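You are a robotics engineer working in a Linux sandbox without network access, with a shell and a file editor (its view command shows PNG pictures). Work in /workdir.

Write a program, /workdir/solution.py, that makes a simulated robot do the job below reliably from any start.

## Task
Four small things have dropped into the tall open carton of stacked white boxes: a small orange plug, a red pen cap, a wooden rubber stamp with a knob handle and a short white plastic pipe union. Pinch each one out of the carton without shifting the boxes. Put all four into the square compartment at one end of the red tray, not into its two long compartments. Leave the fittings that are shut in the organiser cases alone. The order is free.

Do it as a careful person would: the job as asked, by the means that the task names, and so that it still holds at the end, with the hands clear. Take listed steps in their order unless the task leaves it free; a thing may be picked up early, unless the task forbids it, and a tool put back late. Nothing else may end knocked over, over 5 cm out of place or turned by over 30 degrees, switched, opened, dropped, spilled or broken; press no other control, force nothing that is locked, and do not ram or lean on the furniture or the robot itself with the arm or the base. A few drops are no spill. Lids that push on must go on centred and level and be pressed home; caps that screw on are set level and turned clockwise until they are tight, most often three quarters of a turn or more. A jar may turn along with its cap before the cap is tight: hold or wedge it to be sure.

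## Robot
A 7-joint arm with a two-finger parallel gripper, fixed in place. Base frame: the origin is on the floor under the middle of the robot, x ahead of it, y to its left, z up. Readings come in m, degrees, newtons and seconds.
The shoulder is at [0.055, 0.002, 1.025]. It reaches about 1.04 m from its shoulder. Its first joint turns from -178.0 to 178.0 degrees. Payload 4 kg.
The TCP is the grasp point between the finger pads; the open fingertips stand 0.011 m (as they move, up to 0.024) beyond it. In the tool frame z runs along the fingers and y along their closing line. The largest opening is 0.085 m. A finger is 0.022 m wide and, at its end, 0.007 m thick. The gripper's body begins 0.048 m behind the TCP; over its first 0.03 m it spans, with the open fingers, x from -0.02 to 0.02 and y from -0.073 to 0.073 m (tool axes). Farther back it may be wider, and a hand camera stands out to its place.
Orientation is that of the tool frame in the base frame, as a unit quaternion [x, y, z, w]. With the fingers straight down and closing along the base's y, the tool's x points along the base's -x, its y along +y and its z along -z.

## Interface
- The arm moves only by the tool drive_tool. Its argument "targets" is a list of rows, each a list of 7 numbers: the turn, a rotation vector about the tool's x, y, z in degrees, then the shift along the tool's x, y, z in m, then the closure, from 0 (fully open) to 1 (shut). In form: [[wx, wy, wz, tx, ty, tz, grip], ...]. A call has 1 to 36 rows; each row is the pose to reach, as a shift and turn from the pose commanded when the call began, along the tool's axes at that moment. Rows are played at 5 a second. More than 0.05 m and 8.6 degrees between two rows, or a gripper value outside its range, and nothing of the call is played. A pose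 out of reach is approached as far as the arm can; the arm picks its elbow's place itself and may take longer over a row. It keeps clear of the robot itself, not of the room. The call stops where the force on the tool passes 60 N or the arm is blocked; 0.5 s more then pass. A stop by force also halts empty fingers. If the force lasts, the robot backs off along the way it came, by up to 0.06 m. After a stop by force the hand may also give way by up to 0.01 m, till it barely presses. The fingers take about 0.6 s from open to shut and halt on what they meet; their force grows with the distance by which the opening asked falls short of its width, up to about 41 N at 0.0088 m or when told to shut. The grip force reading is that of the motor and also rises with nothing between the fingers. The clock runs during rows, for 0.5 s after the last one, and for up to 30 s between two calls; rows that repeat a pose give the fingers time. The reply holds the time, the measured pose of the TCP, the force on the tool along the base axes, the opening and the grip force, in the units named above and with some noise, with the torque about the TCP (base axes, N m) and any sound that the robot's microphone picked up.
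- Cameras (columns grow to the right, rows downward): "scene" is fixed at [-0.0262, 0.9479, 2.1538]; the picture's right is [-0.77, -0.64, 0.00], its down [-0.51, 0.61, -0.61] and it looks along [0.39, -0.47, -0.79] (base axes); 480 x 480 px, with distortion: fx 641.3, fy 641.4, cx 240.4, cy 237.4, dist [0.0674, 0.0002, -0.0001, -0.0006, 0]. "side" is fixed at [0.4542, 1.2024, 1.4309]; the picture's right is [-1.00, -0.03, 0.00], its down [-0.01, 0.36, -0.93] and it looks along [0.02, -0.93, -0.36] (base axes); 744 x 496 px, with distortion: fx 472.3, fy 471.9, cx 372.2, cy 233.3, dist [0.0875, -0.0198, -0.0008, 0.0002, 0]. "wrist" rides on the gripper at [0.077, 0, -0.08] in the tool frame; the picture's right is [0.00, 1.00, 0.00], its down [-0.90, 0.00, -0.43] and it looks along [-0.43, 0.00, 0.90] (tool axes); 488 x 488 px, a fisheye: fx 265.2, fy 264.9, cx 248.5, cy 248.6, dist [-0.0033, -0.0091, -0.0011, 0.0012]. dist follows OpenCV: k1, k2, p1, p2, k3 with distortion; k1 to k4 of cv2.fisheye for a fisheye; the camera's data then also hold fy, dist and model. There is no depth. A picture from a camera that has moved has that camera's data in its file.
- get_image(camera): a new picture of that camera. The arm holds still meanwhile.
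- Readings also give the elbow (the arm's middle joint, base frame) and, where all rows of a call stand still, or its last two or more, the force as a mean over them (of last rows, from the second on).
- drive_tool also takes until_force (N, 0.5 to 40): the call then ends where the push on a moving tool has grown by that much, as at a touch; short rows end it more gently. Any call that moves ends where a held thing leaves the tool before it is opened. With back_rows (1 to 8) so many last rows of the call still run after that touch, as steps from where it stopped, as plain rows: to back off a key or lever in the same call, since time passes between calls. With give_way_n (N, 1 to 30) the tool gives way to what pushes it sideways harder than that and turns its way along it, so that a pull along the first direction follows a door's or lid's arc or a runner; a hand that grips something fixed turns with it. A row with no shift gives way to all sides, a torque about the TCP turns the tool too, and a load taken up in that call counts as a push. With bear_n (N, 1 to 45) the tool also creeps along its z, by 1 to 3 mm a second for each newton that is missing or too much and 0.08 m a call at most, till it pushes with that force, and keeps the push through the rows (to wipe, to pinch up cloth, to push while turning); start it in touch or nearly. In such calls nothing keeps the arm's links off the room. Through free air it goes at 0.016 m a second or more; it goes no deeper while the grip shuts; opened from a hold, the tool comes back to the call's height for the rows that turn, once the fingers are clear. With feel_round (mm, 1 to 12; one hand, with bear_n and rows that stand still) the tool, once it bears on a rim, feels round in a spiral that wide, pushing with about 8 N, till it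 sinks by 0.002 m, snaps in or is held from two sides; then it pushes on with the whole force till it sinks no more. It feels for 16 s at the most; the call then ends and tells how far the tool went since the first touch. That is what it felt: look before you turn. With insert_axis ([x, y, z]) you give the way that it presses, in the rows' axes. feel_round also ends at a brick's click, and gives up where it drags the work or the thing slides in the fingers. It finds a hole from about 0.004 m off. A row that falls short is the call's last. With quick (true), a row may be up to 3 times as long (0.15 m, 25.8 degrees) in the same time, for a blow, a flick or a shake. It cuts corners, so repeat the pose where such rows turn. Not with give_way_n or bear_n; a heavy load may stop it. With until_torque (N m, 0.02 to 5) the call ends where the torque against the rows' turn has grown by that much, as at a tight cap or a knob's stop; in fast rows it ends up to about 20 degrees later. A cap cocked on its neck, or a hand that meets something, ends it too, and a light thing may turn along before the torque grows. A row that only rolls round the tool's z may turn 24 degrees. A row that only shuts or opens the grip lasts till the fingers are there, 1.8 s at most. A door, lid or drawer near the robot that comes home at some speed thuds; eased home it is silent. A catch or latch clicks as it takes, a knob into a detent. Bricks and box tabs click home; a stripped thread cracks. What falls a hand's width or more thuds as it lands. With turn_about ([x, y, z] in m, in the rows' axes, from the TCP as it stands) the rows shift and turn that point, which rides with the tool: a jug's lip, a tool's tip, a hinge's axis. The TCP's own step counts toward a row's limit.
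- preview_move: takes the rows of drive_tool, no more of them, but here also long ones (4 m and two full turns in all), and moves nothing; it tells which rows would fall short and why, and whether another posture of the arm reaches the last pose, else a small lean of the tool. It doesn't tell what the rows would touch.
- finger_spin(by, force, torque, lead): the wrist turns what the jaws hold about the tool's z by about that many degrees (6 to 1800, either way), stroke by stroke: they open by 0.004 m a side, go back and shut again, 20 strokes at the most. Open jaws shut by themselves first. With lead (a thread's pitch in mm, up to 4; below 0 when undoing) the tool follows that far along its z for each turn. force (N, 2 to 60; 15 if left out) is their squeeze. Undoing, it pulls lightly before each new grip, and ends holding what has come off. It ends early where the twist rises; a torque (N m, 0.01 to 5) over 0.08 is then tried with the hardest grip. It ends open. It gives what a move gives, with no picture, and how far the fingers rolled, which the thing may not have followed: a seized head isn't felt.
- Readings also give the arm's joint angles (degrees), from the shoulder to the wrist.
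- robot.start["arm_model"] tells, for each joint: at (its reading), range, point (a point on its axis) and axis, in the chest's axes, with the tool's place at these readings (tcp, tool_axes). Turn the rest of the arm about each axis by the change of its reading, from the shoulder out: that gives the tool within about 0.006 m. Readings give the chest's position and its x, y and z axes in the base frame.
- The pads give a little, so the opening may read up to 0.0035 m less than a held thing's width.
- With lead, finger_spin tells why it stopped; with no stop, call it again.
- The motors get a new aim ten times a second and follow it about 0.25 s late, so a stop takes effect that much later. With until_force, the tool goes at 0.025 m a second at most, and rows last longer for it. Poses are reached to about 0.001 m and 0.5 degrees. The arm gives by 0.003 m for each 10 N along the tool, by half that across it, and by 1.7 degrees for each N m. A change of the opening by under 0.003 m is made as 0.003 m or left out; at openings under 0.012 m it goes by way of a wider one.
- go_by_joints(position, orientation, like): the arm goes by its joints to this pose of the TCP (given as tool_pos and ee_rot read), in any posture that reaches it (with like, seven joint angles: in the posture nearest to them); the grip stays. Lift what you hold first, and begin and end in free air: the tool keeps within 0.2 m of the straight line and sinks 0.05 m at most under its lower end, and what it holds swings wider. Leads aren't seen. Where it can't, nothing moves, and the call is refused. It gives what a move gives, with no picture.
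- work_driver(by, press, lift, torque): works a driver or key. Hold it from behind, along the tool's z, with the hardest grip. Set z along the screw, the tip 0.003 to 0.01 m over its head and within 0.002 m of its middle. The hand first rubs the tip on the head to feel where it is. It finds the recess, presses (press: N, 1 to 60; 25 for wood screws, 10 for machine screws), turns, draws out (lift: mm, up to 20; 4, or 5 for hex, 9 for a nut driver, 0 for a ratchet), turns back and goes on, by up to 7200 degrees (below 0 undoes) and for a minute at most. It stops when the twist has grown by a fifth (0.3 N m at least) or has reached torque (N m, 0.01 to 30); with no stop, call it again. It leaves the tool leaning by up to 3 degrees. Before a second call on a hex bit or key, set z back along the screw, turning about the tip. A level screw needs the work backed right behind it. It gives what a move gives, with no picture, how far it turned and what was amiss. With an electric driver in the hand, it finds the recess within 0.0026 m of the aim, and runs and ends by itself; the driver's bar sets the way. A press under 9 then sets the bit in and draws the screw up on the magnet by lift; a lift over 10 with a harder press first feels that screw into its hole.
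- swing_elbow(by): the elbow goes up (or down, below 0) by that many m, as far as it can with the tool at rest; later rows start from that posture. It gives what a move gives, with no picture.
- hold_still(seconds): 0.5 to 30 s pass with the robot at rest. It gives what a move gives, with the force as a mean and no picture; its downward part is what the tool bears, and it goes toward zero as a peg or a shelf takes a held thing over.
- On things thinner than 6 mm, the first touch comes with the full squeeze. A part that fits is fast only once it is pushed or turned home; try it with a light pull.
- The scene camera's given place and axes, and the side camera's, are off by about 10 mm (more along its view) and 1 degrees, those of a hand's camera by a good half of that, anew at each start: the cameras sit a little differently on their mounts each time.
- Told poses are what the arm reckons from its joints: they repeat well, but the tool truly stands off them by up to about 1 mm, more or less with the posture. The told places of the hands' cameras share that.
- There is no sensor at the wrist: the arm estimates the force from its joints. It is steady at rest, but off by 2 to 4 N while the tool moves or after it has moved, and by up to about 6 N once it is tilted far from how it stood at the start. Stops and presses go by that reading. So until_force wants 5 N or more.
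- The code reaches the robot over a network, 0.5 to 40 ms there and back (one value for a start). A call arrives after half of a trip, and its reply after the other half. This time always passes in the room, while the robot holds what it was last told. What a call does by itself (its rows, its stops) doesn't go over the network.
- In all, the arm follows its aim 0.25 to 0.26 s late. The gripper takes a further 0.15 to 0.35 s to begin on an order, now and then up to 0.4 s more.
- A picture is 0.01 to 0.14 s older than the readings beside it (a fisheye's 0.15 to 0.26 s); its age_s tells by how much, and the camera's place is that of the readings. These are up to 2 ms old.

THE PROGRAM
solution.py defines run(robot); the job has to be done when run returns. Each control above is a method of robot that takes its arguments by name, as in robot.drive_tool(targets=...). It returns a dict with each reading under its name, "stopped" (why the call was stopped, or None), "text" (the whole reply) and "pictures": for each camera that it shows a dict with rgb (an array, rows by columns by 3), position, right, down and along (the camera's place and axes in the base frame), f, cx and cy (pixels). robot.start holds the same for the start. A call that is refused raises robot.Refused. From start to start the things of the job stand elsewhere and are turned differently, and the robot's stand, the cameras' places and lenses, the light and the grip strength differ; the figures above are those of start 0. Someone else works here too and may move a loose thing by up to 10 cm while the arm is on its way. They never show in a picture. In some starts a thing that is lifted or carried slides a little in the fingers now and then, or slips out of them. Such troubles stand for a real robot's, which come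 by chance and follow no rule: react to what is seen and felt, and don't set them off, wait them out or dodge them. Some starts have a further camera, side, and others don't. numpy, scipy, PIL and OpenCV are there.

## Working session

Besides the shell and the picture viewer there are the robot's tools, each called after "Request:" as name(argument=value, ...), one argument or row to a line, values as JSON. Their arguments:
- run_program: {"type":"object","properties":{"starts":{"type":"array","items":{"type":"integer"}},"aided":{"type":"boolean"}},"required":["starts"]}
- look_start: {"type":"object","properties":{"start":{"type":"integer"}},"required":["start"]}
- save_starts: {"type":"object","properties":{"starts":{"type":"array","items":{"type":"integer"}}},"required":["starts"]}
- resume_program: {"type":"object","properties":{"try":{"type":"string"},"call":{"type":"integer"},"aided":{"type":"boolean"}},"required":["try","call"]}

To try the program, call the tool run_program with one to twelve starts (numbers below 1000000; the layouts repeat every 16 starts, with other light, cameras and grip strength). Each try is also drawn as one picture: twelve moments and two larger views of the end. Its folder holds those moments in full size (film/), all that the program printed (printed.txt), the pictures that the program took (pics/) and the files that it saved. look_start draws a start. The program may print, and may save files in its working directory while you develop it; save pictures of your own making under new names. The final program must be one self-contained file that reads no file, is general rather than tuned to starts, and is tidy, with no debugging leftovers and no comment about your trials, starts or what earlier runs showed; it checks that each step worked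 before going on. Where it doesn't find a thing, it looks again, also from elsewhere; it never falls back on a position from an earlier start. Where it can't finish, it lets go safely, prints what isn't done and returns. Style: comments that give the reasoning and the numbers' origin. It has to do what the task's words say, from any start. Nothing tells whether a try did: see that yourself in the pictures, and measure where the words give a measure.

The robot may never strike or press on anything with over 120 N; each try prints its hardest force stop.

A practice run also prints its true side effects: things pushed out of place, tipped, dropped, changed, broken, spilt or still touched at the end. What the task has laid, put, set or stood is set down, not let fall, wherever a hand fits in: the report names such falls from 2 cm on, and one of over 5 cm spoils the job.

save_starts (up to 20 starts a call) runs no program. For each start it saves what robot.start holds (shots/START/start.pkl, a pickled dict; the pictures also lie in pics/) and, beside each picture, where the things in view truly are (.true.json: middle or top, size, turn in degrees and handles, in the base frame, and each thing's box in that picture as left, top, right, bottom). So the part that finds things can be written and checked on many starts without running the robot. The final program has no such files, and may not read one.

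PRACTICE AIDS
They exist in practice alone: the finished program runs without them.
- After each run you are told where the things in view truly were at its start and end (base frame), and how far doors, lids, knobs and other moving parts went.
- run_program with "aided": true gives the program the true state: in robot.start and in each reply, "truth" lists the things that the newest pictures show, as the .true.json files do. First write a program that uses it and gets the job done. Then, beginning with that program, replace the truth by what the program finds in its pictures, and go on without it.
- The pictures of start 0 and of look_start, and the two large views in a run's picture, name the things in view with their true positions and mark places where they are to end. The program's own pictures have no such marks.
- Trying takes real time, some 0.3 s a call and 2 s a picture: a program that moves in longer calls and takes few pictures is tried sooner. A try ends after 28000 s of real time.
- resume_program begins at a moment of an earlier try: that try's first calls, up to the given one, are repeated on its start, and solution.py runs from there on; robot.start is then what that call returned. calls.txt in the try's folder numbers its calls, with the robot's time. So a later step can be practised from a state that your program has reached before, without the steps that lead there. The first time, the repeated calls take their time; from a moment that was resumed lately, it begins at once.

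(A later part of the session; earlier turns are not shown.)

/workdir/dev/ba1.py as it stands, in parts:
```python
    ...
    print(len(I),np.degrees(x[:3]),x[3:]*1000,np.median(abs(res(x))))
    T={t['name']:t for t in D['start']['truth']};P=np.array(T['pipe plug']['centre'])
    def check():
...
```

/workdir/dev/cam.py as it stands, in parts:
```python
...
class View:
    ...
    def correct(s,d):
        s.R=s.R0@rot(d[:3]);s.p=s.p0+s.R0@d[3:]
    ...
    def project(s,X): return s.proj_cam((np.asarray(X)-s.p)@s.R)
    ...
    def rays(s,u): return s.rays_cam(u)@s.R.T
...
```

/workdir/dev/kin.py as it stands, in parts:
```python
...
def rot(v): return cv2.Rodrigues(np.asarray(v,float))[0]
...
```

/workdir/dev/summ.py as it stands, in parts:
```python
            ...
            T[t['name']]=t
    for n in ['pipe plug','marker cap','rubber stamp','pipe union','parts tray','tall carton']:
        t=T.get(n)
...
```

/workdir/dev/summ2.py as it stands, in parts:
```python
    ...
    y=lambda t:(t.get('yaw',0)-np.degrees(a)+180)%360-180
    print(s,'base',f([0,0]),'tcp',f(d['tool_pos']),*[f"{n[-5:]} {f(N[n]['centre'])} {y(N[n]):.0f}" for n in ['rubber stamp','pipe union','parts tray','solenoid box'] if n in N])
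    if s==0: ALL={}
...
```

```bash
cd /workdir/dev; cat > fing.py <<'E'
import pickle,sys
from cam import *
out=[]
for st in (0,3,5,6,9,10):
    D=pickle.load(open(f'../runs/003_start{st}/log.pkl','rb'));L=[r for r in D['log'] if r['tag'] in('sweep','carton','tray')]
    V=[View(r['pictures']['wrist']) for r in L]
    im=np.mean([v.rgb for v in V],0);im=(255*(im/im.max())**.6).astype(np.uint8)
    x=np.load(f'd{st}.npy');v=V[0];v.correct(x)
    Rs=[Rot.from_quat(r['state']['ee_rot']).as_matrix() for r in L]
    mt=np.mean([R.T@(w.p0-r['state']['tool_pos']) for r,w,R in zip(L,V,Rs)],0)
    Rm=Rot.from_matrix([R.T@w.R0 for w,R in zip(V,Rs)]).mean().as_matrix()
    v.p0=mt;v.R0=Rm;v.correct(x)
    S=4;big=cv2.resize(im[280:400,90:410],None,fx=S,fy=S,interpolation=cv2.INTER_CUBIC)
    for s in (-1,1):
        for X in [(a,s*y,z) for a in(-.011,.011) for y in(.0426,.0426+.0075) for z in(.011,.011-.0375)]:
            u=(v.project(X)-[90,280]+.5)*S;cv2.circle(big,tuple(np.round(u).astype(int)),2,(255,0,0),-1)
    out.append(np.hstack([big[:,:380],big[:,-380:]]))
cv2.imwrite('w.png',np.vstack([np.hstack(out[i:i+2]) for i in (0,2,4)])[:,:,::-1])
E
python3 fing.py
```

```text
(no output)
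```

View /workdir/dev/w.png

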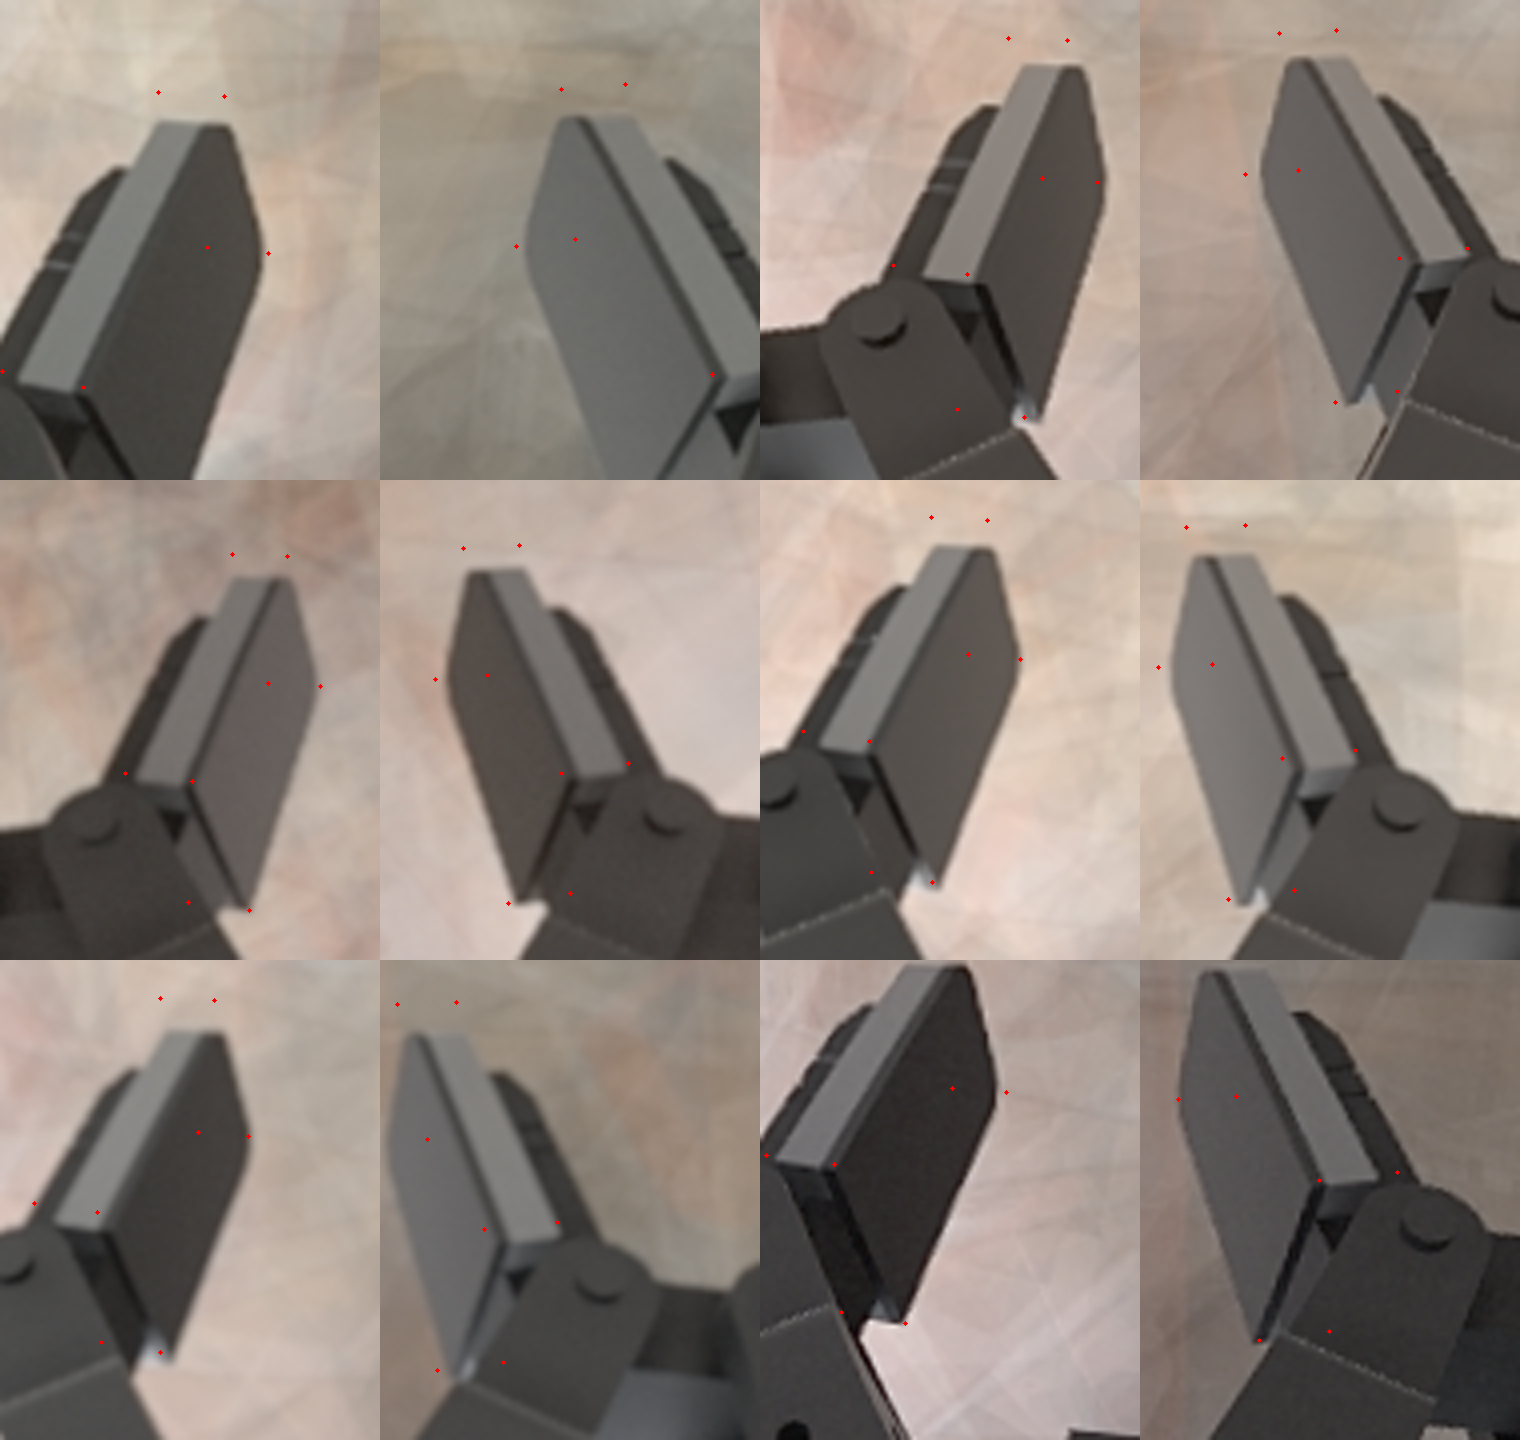

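```bash
cd /workdir
cd dev; cat > load.py <<'E'
import pickle
from cam import *
np.set_printoptions(precision=4,suppress=True,linewidth=200)
def load(st,tags=('sweep','carton','tray')):
    D=pickle.load(open(f'../runs/003_start{st}/log.pkl','rb'));x=np.load(f'd{st}.npy');V=[]
    for r in D['log']:
        if r['tag'].split()[0] in tags and 'wrist' in r['pictures']:
            v=View(r['pictures']['wrist']);v.correct(x);v.tag=r['tag'];v.truth=r['truth'];v.state=r['state'];V.append(v)
    T={}
    for r in D['log']:
        for t in r['truth']:T[(t['name'],round(t['centre'][0],1),round(t['centre'][1],1)) if 'hose' in t['name'] else t['name']]=t
    return D,V,T
E
cat > sweep.py <<'E'
import sys,time
from load import *
def handmask(V):
    g=np.array([cv2.GaussianBlur(v.rgb.max(2),(0,0),1.5) for v in V]).astype(np.float32)
    m=np.zeros((488,488),np.uint8);cv2.circle(m,(248,248),268,255,-1)
    hi=np.percentile(g,85,axis=0);sd=g.std(0)
    return m,hi,sd
def sweep(V,mask,C,Rc,xs,ys,zs):
    X,Y=np.meshgrid(xs,ys);base=(np.dstack([X,Y,0*X])@Rc.T+[C[0],C[1],0]).astype(np.float32)
    ims=[]
    for v in V:
        g=np.log(cv2.GaussianBlur(v.rgb.astype(np.float32),(0,0),.8)+12)
        l=g.mean(2);ims.append(np.dstack([l,g[...,0]-g[...,2],(mask>0).astype(np.float32)]))
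    cost=np.zeros((len(zs),)+X.shape,np.float32)
    for k,z in enumerate(zs):
        F=[];W=[]
        for v,im in zip(V,ims):
            u=v.project(base+np.float32([0,0,z])).astype(np.float32)
            s=cv2.remap(im,u,None,cv2.INTER_LINEAR);w=(s[...,2]>.99).astype(np.float32)
            l=s[...,0];hp=l-cv2.GaussianBlur(l*w,(0,0),3)/(cv2.GaussianBlur(w,(0,0),3)+1e-6)
            e=np.sqrt(cv2.GaussianBlur(hp*hp*w,(0,0),2)+.006**2)
            F.append(hp*w/e);W.append(w)
        F=np.array(F);W=np.array(W);n=W.sum(0)
        s=F.sum(0);pair=(s*s-(F*F).sum(0))/np.maximum(n*(n-1),6)
        cost[k]=-cv2.GaussianBlur(pair,(0,0),1.2)
    return cost
def sgm(c,p1,p2):
    tot=np.zeros_like(c)
    for ax in (1,2):
        for sg in (1,-1):
            a=np.moveaxis(c,ax,0)[::sg];o=np.moveaxis(tot,ax,0)[::sg];L=np.zeros_like(a[0])
            for i in range(len(a)):
                L=L-L.min(0);M=np.minimum(L,p2);M[1:]=np.minimum(M[1:],L[:-1]+p1);M[:-1]=np.minimum(M[:-1],L[1:]+p1)
                L=a[i]+M;o[i]+=L
    return tot
if __name__=='__main__':
  out=[]
  for st in (0,3,5,6,9,10):
    D,V,T=load(st);m,hi,sd=handmask(V)
    m[(cv2.dilate(((sd<.45*np.median(sd))&(hi<np.median(hi)*.75)).astype(np.uint8),np.ones((9,9)))>0)&(np.arange(488)[:,None]>260)]=0
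    t=time.time();xs=np.arange(-.17,.17,.002);ys=np.arange(-.24,.24,.002);zs=np.arange(1.13,1.28,.002)
    c=sweep([v for v in V if v.tag=='carton'],m,D['C'],D['Rc'],xs,ys,zs);H=zs[sgm(c,.15,1.2).argmin(0)];print(time.time()-t,np.median(H[40:90,50:130]))
    im=cv2.applyColorMap(np.clip((H-1.13)/.15*255,0,255).astype(np.uint8),cv2.COLORMAP_TURBO);im=cv2.resize(im,None,fx=2.8,fy=2.8,interpolation=cv2.INTER_NEAREST)
    for n,b in T.items():
        if 'size' in b and b['foot_top_z'][1]>1.16 and n!='tall carton':
            P=np.array([[1,1,0],[1,-1,0],[-1,-1,0],[-1,1,0]])*np.array(b['size'])/2@rot([0,0,np.radians(b['yaw'])]).T+b['centre']
            P=((P-D['C'])@D['Rc'])[:,:2];cv2.polylines(im,[(((P-[xs[0],ys[0]])/.002+.5)*2.8).astype(np.int32)],True,(255,255,255))
    out.append(im)
  cv2.imwrite('w.png',np.vstack([np.hstack(out[:3]),np.hstack(out[3:])]))
E
python3 sweep.py
```

```text
2.232412576675415 1.162
2.1248939037323 1.158
2.0437631607055664 1.162
2.0138442516326904 1.166
1.99172043800354 1.168
2.009479522705078 1.16
```

View /workdir/dev/w.png

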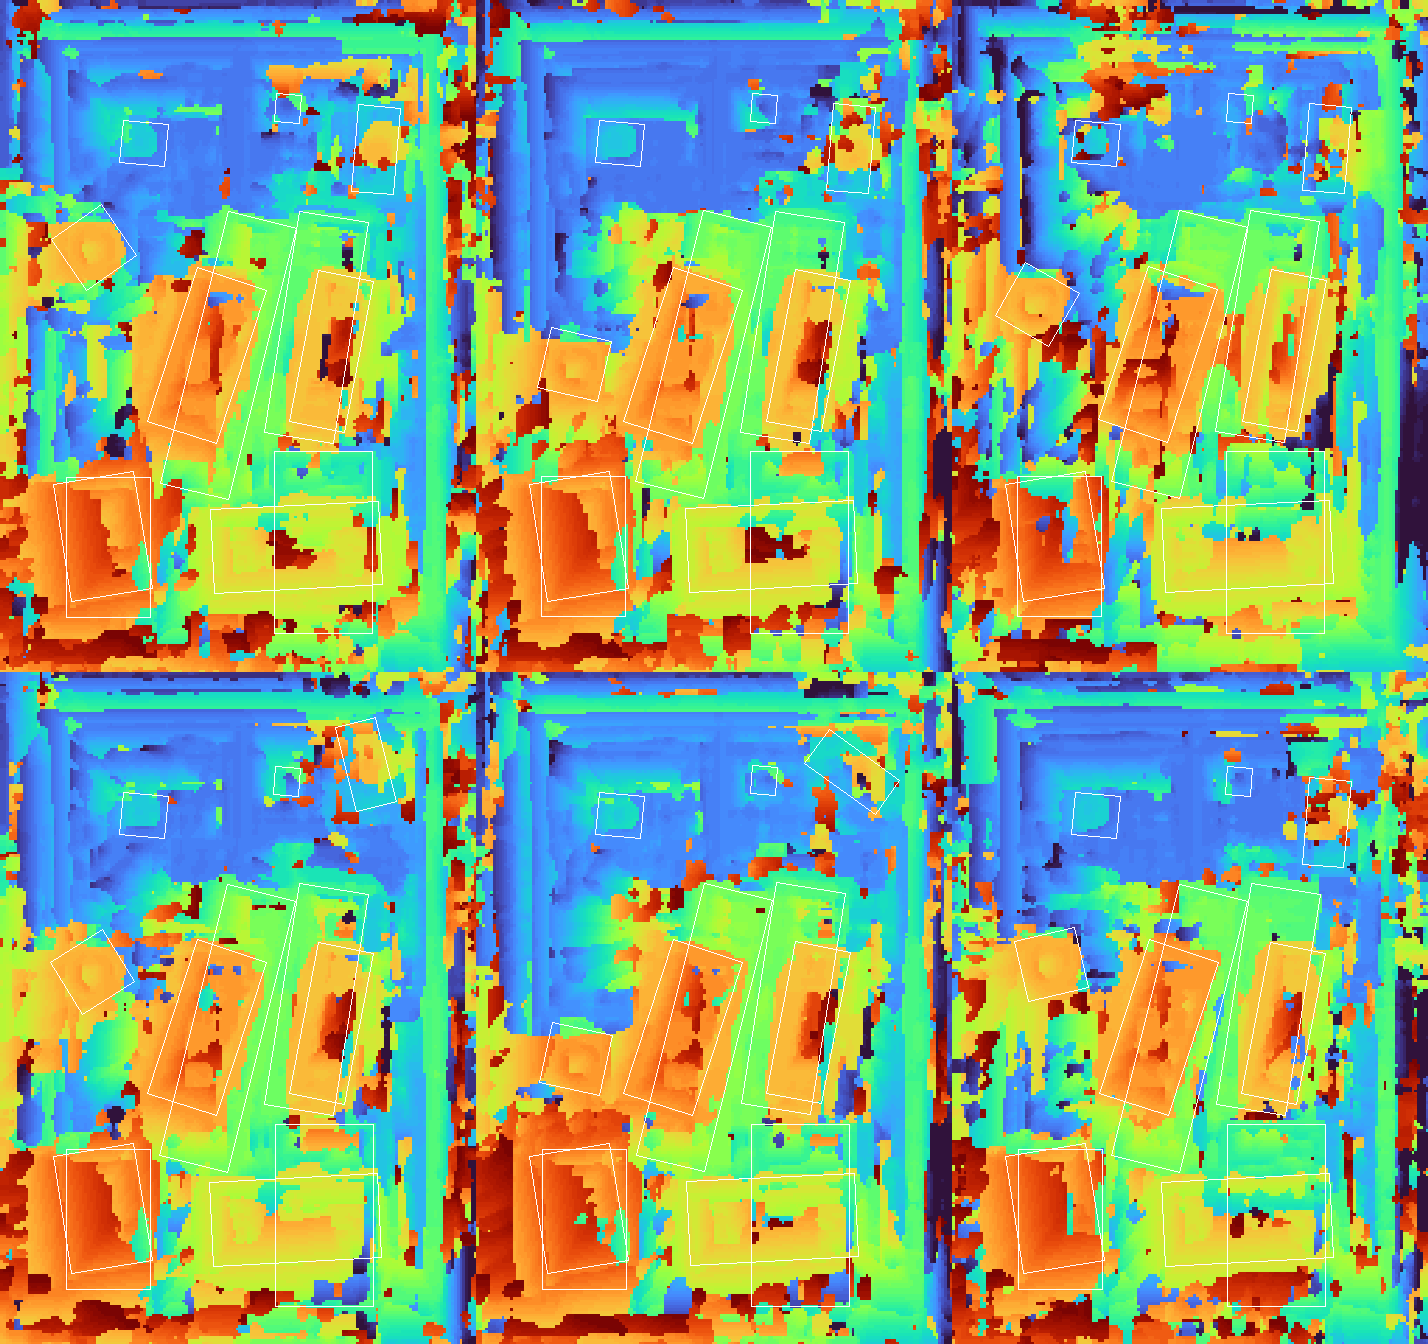

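```bash
cd /workdir/dev; cat > edges.py <<'E'
import sys,time
from load import *
from sweep import handmask
from scipy import ndimage as ni
def edge_field(v,mask,sig=.8):
    g=np.log(cv2.GaussianBlur(v.rgb.astype(np.float32),(0,0),1.0)+20)
    gx=cv2.Sobel(g,-1,1,0)/8;gy=cv2.Sobel(g,-1,0,1)/8
    l=lambda a:a.mean(2)
    gx,gy=l(gx),l(gy);mag=np.hypot(gx,gy)
    noise=np.percentile(mag[mask>0],25)
    e=cv2.Canny((gx*2e4).astype(np.int16),(gy*2e4).astype(np.int16),2e4*noise*1.5,2e4*noise*3,L2gradient=True)>0
    e&=mask>0
    y,x=np.nonzero(e);n=np.c_[gx[e],gy[e]]/mag[e][:,None];u=np.c_[x,y].astype(np.float32)
    a,b=[ni.map_coordinates(mag,(u+s*n)[:,::-1].T,order=1) for s in(-1,1)]
    u=u+n*np.clip((a-b)/(2*(a+b-2*mag[e])-1e-9),-.6,.6)[:,None]
    N=np.cross(v.rays(u),v.rays(u+n[:,::-1]*[1,-1]));ph=2*np.arctan2(N[:,0],-N[:,1])
    idx=np.zeros(e.shape,int);idx[e]=np.arange(len(u))
    iy,ix=ni.distance_transform_edt(~e,return_indices=True)[1];near=idx[iy,ix]
    S=2;near=np.repeat(np.repeat(near,S,0),S,1);yy,xx=(np.indices(near.shape)+.5)/S-.5
    dx,dy=xx-u[near,0],yy-u[near,1];d=dx*n[near,0]+dy*n[near,1];t=dx*n[near,1]-dy*n[near,0]
    m=np.exp(-d*d/(2*sig*sig)-t*t/8)
    return np.dstack([m*np.cos(ph)[near],m*np.sin(ph)[near],cv2.resize(mask,None,fx=S,fy=S)/255]).astype(np.float32),noise
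def vol(V,F,C,Rc,xs,ys,zs):
    X,Y=np.meshgrid(xs,ys);base=(np.dstack([X,Y,0*X])@Rc.T+[C[0],C[1],0]).astype(np.float32)
    out=np.zeros((len(zs),)+X.shape,np.float32);ang=out.copy()
    for k,z in enumerate(zs):
        s=0
        for v,f in zip(V,F):
            u=v.project(base[::4,::4]+np.float32([0,0,z])).astype(np.float32)*2+.5
            u=cv2.warpAffine(u,np.float32([[4,0,0],[0,4,0]]),X.shape[::-1],borderMode=cv2.BORDER_REPLICATE)
            s=s+cv2.remap(f,u,None,cv2.INTER_LINEAR)
        out[k]=np.hypot(s[...,0],s[...,1])/(np.maximum(s[...,2],3)+1.5);ang[k]=np.arctan2(s[...,1],s[...,0])/2
    return out,ang
if __name__=='__main__':
  out=[]
  for st in (0,3,5,6,9,10):
    D,V,T=load(st);m,hi,sd=handmask(V)
    m[(cv2.dilate(((sd<.45*np.median(sd))&(hi<np.median(hi)*.75)).astype(np.uint8),np.ones((9,9)))>0)&(np.arange(488)[:,None]>260)]=0
    t=time.time();h=.001;xs=np.arange(-.17,.17,h);ys=np.arange(-.24,.24,h);zs=np.arange(1.13,1.28,.0015)
    V=[v for v in V if v.tag=='carton' or v.tag=='sweep' and len(sys.argv)>2];F=[edge_field(v,m) for v in V];print(F[0][1])
    c,ang=vol(V,[f[0] for f in F],D['C'],D['Rc'],xs,ys,zs)
    ok=(c>float(sys.argv[1]))&(c>=ni.maximum_filter1d(c,7,axis=0))
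    lab,n=ni.label(ok,np.ones((3,3,3)));keep=np.zeros(n+1,bool)
    for i,s in enumerate(ni.find_objects(lab)):keep[i+1]=np.hypot(s[1].stop-s[1].start,s[2].stop-s[2].start)*h>.014
    ok=keep[lab];H=np.where(ok,zs[:,None,None],0).max(0);print(time.time()-t)
    im=cv2.applyColorMap(np.clip((H-1.13)/.15*255,0,255).astype(np.uint8),cv2.COLORMAP_TURBO);im[H==0]=0;im=cv2.resize(im,None,fx=1.4,fy=1.4,interpolation=cv2.INTER_NEAREST)
    out.append(im)
  cv2.imwrite('w.png',np.vstack([np.hstack(out[:3]),np.hstack(out[3:])]))
E
python3 edges.py .45
```

```text
0.006742758
3.703693389892578
0.0063163247
3.502715826034546
0.005799616
3.2743093967437744
0.007150787
3.2986156940460205
0.007100902
3.3452506065368652
0.007533734
3.3823728561401367
```

View /workdir/dev/w.png

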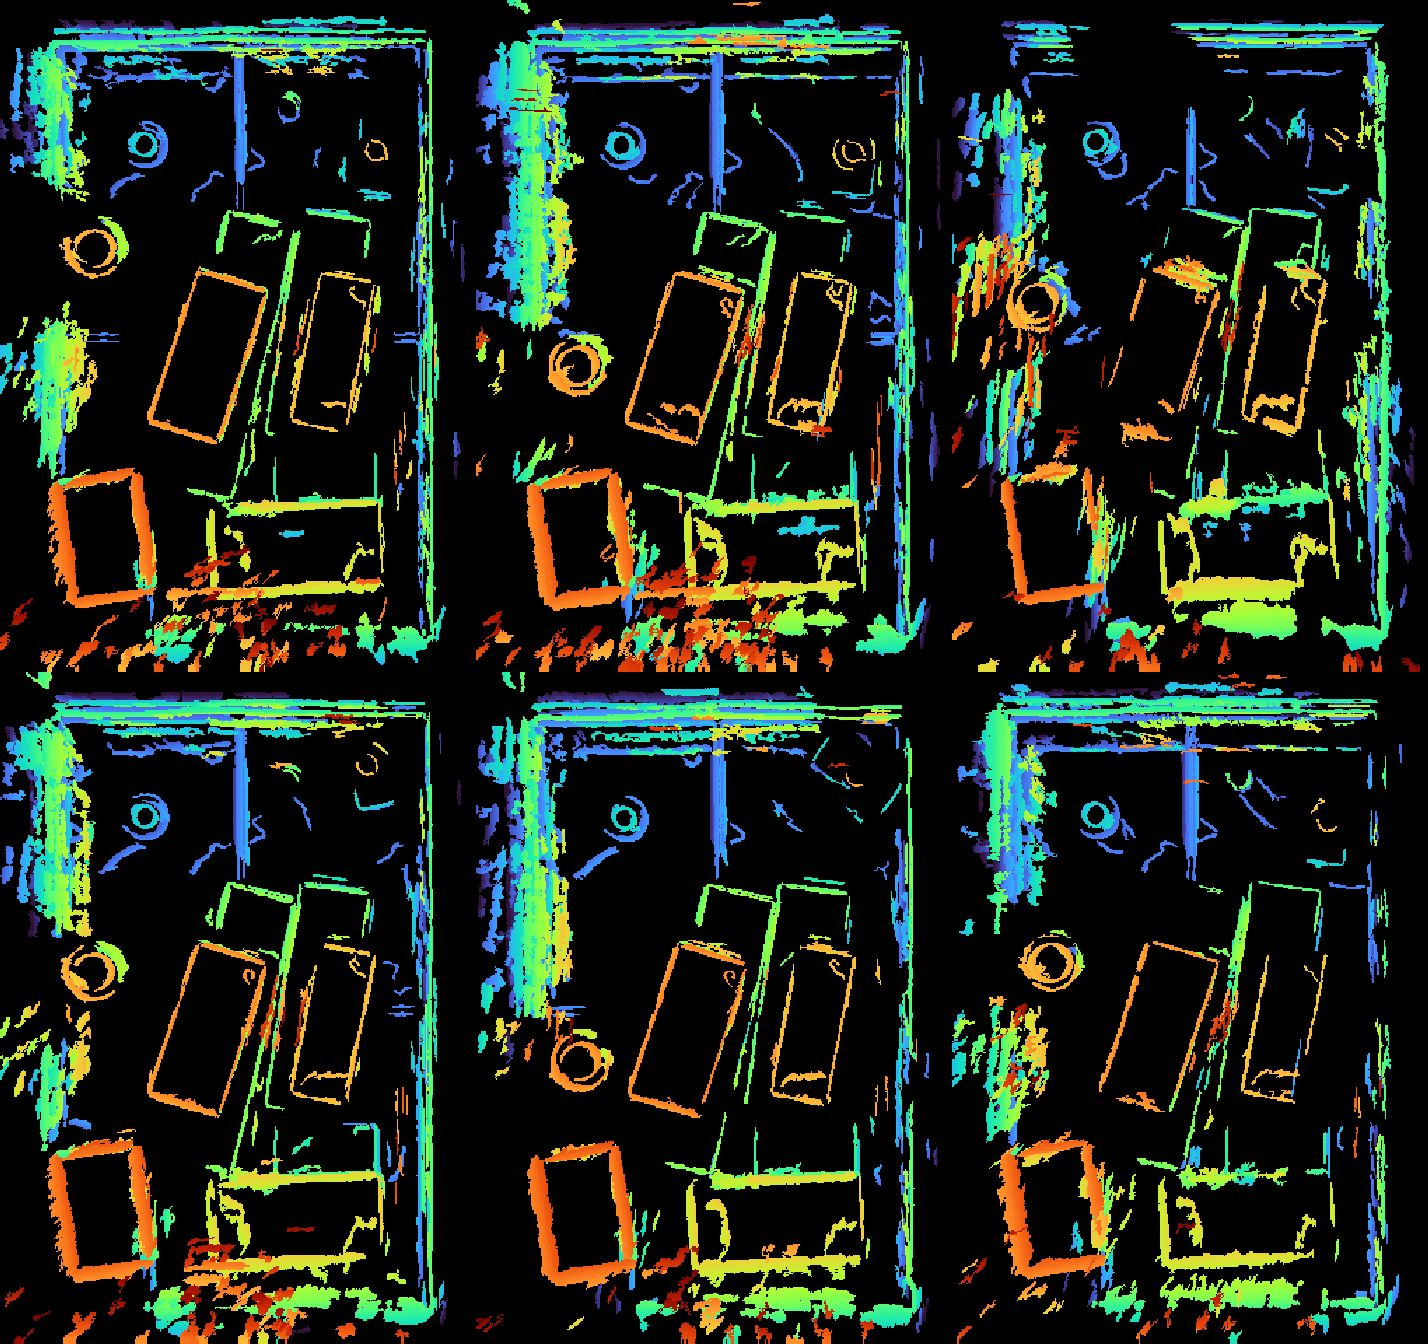

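```bash
cd /workdir
cd dev; cat > prof.py <<'E'
from load import *
out=[]
for st in (3,6):
  D,V,T=load(st,('side','carton'));row=[]
  for n in ('pipe plug','marker cap','rubber stamp','pipe union'):
    t=T[n];c=np.array(t['centre'],float);c[2]=t['foot_top_z'][0]
    v=[v for v in V if v.tag=='side '+n.replace('pipe union','pipe plug')][0]
    d=c-v.p;el=np.degrees(np.arctan2(-d[2],np.hypot(d[0],d[1])));e=np.array([d[1],-d[0],0]);e/=np.linalg.norm(e)
    S=360/.09 if t['size'][2]>.05 else 360/.045
    a,b=np.meshgrid((np.arange(360)-180)/S,(560-np.arange(680))/S)
    im=cv2.remap(v.rgb,v.project(c+a[...,None]*e+b[...,None]*[0,0,1]).astype(np.float32),None,cv2.INTER_CUBIC)
    im=(255*(im/255.)**.7).astype(np.uint8)
    for z in np.arange(-.01,.11,.01):cv2.line(im,(0,int(560-z*S)),(25,int(560-z*S)),(0,0,255));cv2.putText(im,f'{z*1000:.0f}',(28,int(560-z*S)+4),0,.4,(0,0,255))
    for x in np.arange(-.04,.041,.01):cv2.line(im,(int(180+x*S),660),(int(180+x*S),680),(0,0,255))
    cv2.putText(im,f'el {el:.0f}',(250,20),0,.6,(0,0,255));row.append(im)
  out.append(np.hstack(row))
cv2.imwrite('w.png',np.vstack(out)[:,:,::-1])
E
python3 prof.py
```

```text
(no output)
```

View /workdir/dev/w.png

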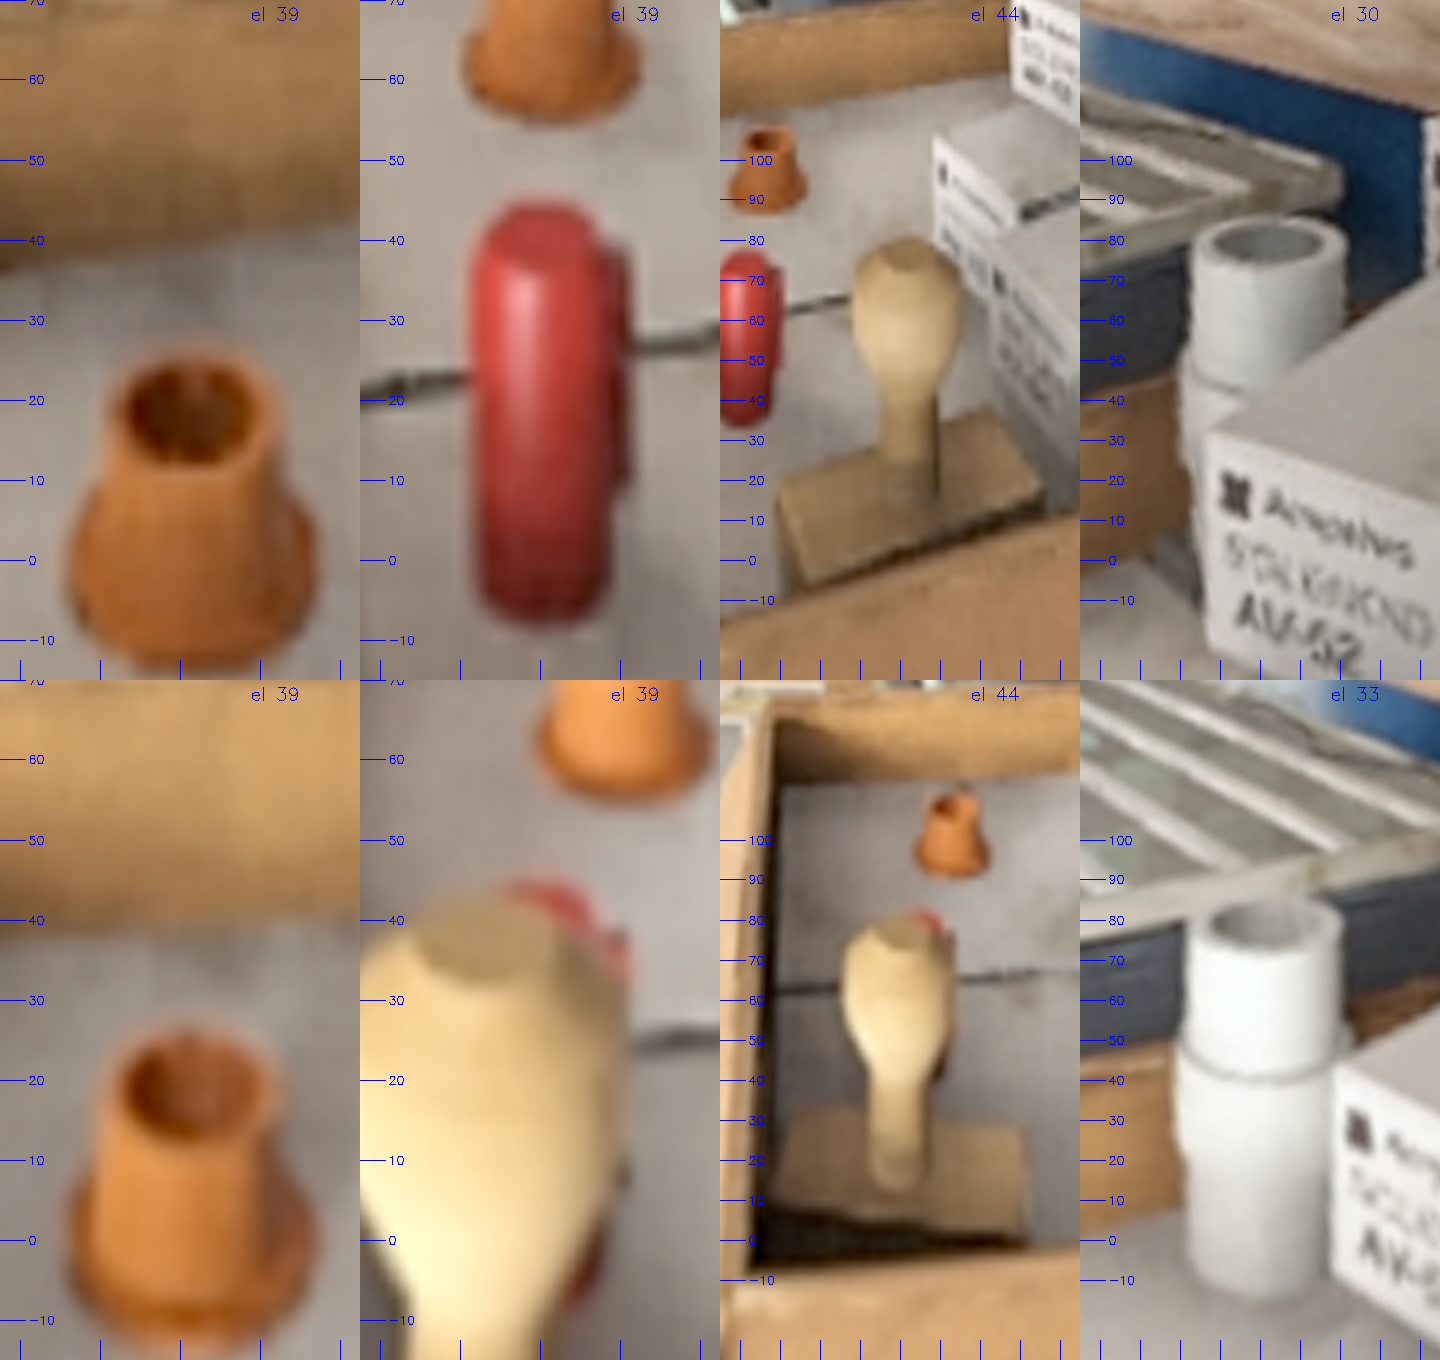

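```bash
cd /workdir
cd dev; cat > traym.py <<'E'
from load import *
from sweep import handmask
from edges import *
acc=0;acc2=0
h=.001;xs=np.arange(-.2,.2,h);ys=np.arange(-.09,.09,h);zs=np.arange(.876,.985,.0015)
xc=np.arange(-.2,.2,h);yc=np.arange(-.3,.26,h);zc=np.arange(1.04,1.2,.002)
for st in (0,3,5,6,9,10):
    D,V,T=load(st);m,hi,sd=handmask(V)
    m[(cv2.dilate(((sd<.45*np.median(sd))&(hi<np.median(hi)*.75)).astype(np.uint8),np.ones((9,9)))>0)&(np.arange(488)[:,None]>260)]=0
    F=[edge_field(v,m)[0] for v in V];t=T['parts tray']
    acc=acc+vol(V,F,t['centre'],rot([0,0,np.radians(t['yaw'])]),xs,ys,zs)[0]/6
    acc2=acc2+vol(V,F,D['C'],D['Rc'],xc,yc,zc)[0]/6
def show(a,s,sy=None):return cv2.resize(cv2.applyColorMap(np.clip(a/a.max()*255,0,255).astype(np.uint8),cv2.COLORMAP_TURBO),None,fx=s,fy=sy or s,interpolation=cv2.INTER_NEAREST)
def peaks(a,u,z,name,n=10):
    ok=(a>=ni.maximum_filter(a,(5,3)));I=np.argwhere(ok);I=I[np.argsort(-a[ok])][:n]
    print(name,sorted([(round(float(u[j]),4),round(float(z[i]),4),round(float(a[i,j]),2)) for i,j in I]))
a=acc[:,:,(xs>-.15)&(xs<.03)].mean(2);peaks(a,ys,zs,'tray y long');b=acc[:,(ys>-.05)&(ys<.01)].mean(1);peaks(b,xs,zs,'tray x')
a2=acc[:,:,(xs>.08)&(xs<.16)].mean(2);peaks(a2,ys,zs,'tray y sq')
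c=acc2[:,(yc>-.19)&(yc<.05)].mean(1);peaks(c,xc,zc,'carton x',12);d=acc2[:,:,(xc>-.05)&(xc<.12)].mean(2);peaks(d,yc,zc,'carton y',12)
im=np.zeros((1300,1300,3),np.uint8)
def put(i,y,x):im[y:y+i.shape[0],x:x+i.shape[1]]=i
put(show(acc.max(0),3),0,0);put(show(b[::-1],3,4),545,0);put(show(a[::-1],3,4),850,0);put(show(a2[::-1],3,4),850,600)
cv2.imwrite('w.png',im[:1150,:1200])
E
python3 traym.py
```

```text
tray y long [(-0.07, 0.969, 0.51), (-0.004, 0.954, 0.56), (-0.003, 0.939, 0.44), (-0.001, 0.8805, 0.44), (0.003, 0.963, 0.48), (0.004, 0.951, 0.55), (0.065, 0.8955, 0.39), (0.067, 0.876, 0.36), (0.069, 0.9705, 0.42), (0.074, 0.963, 0.45)]
tray x [(-0.181, 0.969, 0.62), (0.058, 0.9525, 0.48), (0.059, 0.9375, 0.39), (0.066, 0.8925, 0.4), (0.066, 0.9525, 0.61), (0.177, 0.888, 0.48), (0.181, 0.876, 0.35), (0.182, 0.9705, 0.58), (0.185, 0.9195, 0.35), (0.188, 0.9, 0.37)]
tray y sq [(-0.07, 0.969, 0.53), (-0.061, 0.885, 0.27), (-0.061, 0.9795, 0.27), (0.063, 0.9375, 0.3), (0.065, 0.897, 0.42), (0.068, 0.8775, 0.34), (0.072, 0.963, 0.46), (0.076, 0.9, 0.31), (0.078, 0.9285, 0.3), (0.08, 0.9105, 0.31)]
carton x [(-0.138, 1.19, 0.37), (-0.136, 1.192, 0.38), (-0.134, 1.194, 0.36), (-0.132, 1.184, 0.34), (-0.132, 1.196, 0.35), (-0.13, 1.16, 0.35), (-0.13, 1.198, 0.34), (-0.127, 1.152, 0.42), (-0.125, 1.166, 0.32), (-0.123, 1.168, 0.33), (0.137, 1.192, 0.48), (0.159, 1.05, 0.35)]
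carton y [(-0.289, 1.068, 0.29), (-0.286, 1.056, 0.47), (-0.218, 1.188, 0.4), (-0.217, 1.182, 0.39), (-0.212, 1.188, 0.48), (-0.212, 1.198, 0.32), (-0.206, 1.154, 0.36), (-0.206, 1.17, 0.36), (-0.198, 1.172, 0.32), (-0.186, 1.154, 0.37), (0.12, 1.188, 0.3), (0.207, 1.198, 0.31)]
```

View /workdir/dev/w.png

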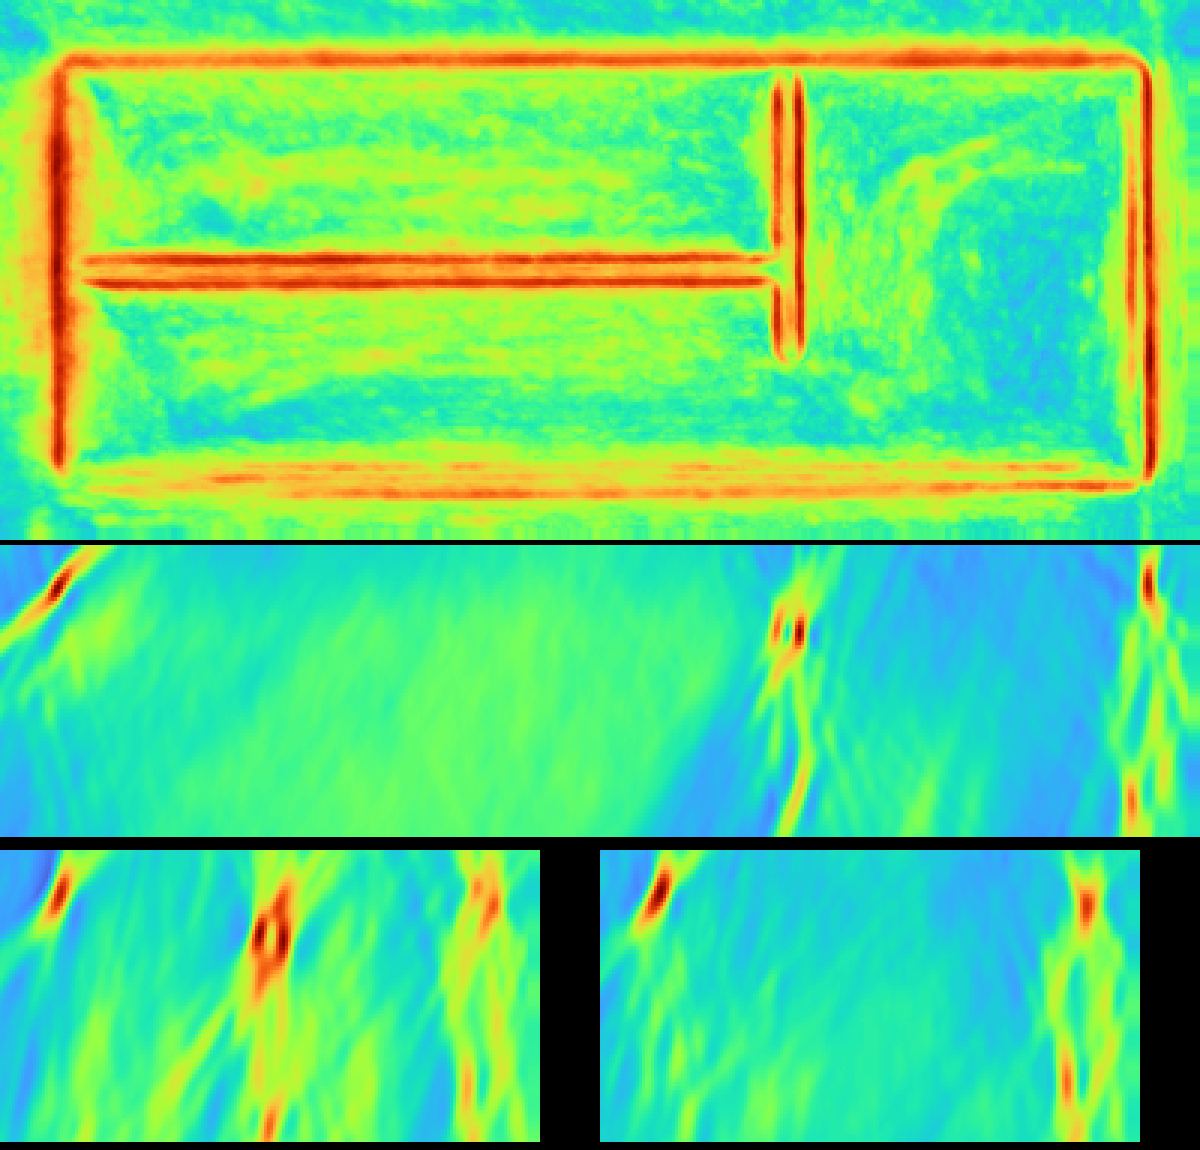

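```bash
cd /workdir
cd dev; cat > handm.py <<'E'
from load import *
import itertools
def box_points(lo,hi,step):
    ax=[np.linspace(a,b,max(2,int(round((b-a)/step))+1)) for a,b in zip(lo,hi)]
    P=np.stack(np.meshgrid(*ax),-1).reshape(-1,3)
    return P[(np.isclose(P,lo)|np.isclose(P,hi)).any(1)]
def tube(r,z0,z1,step):
    a,z=np.meshgrid(np.linspace(0,2*np.pi,int(2*np.pi*r/step)+1,endpoint=False),np.linspace(z0,z1,int(abs(z1-z0)/step)+2))
    return np.c_[r*np.cos(a).ravel(),r*np.sin(a).ravel(),z.ravel()]
def hand(w):
    y=.037-(.0853-w)/2;z=np.sqrt(.0575**2-y*y);a=np.arctan2(.037,.044)-np.arctan2(y,z)
    hinge=np.array([.0132,-.0775]);knee=hinge+[y,z];heel=knee+[.018,-.0065]
    motor=np.array([.0306,-.0835]);crank=motor+.0317*np.array([np.cos(a-.119),np.sin(a-.119)])
    tip=knee[1]+.0445
    P=[box_points([-.011,w/2,tip-.0375],[.011,w/2+.0075,tip],.005),box_points([-.0075,w/2+.0075,tip-.0375],[.0075,w/2+.0135,tip-.004],.006)]
    for A,B,hx,r in ((hinge,knee,.0195,.006),(knee,heel,.0135,.0055),(heel,crank,.0135,.006),(crank,motor,.01,.007)):
        d=B-A;L=np.linalg.norm(d);d=d/L;Q=box_points([-hx,-r,-r*.7],[hx,r,L+r*.7],.007)
        P.append(np.c_[Q[:,0],A+Q[:,1:2]*[d[1],-d[0]]+Q[:,2:]*d])
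    P=np.vstack(P);P=np.vstack([P,P*[1,-1,1]])
    return np.vstack([P,tube(.038,-.1,-.142,.01),tube(.042,-.142,-.33,.015),box_points([-.032,-.0425,-.1],[.032,.0425,-.075],.01),box_points([-.03,-.02,-.075],[.03,.02,-.064],.01),
      box_points([-.061,-.018,-.117],[-.035,.018,-.08],.007),box_points([.064,-.015,-.114],[.103,.015,-.078],.008),box_points([.04,-.047,-.17],[.08,.047,-.144],.01)])
if __name__=='__main__':
  out=[]
  for st,cam,I in ((0,'side',(0,1,2,3)),(10,'side',(0,1,2,3)),(9,'scene',(0,1,2,3))):
    D=pickle.load(open(f'../runs/003_start{st}/log.pkl','rb'));L=[r for r in D['log'] if r['tag']=='hand' and cam in r['pictures']];row=[];P=hand(.0853)
    L=[L[i] for i in I];Vs=[View(r['pictures'][cam]) for r in L];U=[v.project(P@Rot.from_quat(r['state']['ee_rot']).as_matrix().T+r['state']['tool_pos']) for v,r in zip(Vs,L)]
    from scipy import ndimage as ni
    dark=P[:,2]>-.135;G=[cv2.GaussianBlur(v.rgb.mean(2),(0,0),1) for v in Vs]
    sh=min(itertools.product(np.arange(-20,20,.5),repeat=2),key=lambda s:sum(np.minimum(ni.map_coordinates(g,(u[dark][::3]+s)[:,::-1].T,order=1,mode='nearest'),130).mean() for g,u in zip(G,U)))
    for v,u in zip(Vs,U):
        u=u+sh;c=(u[dark].min(0)+u[dark].max(0))/2;S=2.6
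        im=cv2.warpAffine(v.rgb,np.float32([[S,0,180-S*c[0]],[0,S,240-S*c[1]]]),(360,440),flags=cv2.INTER_CUBIC);im=(255*(im/255.)**.6).astype(np.uint8)
        m=np.zeros(im.shape[:2],np.uint8)
        for q in (u-c)*S+[180,240]:cv2.circle(m,tuple(np.round(q).astype(int)),0,1,-1)
        m=cv2.morphologyEx(m,cv2.MORPH_CLOSE,cv2.getStructuringElement(2,(19,19)));cv2.drawContours(im,cv2.findContours(m,cv2.RETR_EXTERNAL,1)[0],-1,(255,0,0),1)
        row.append(im)
    out.append(np.hstack(row))
  print(len(P));cv2.imwrite('w.png',np.vstack(out)[:,:,::-1])
E
python3 handm.py
```

```text
2206
```

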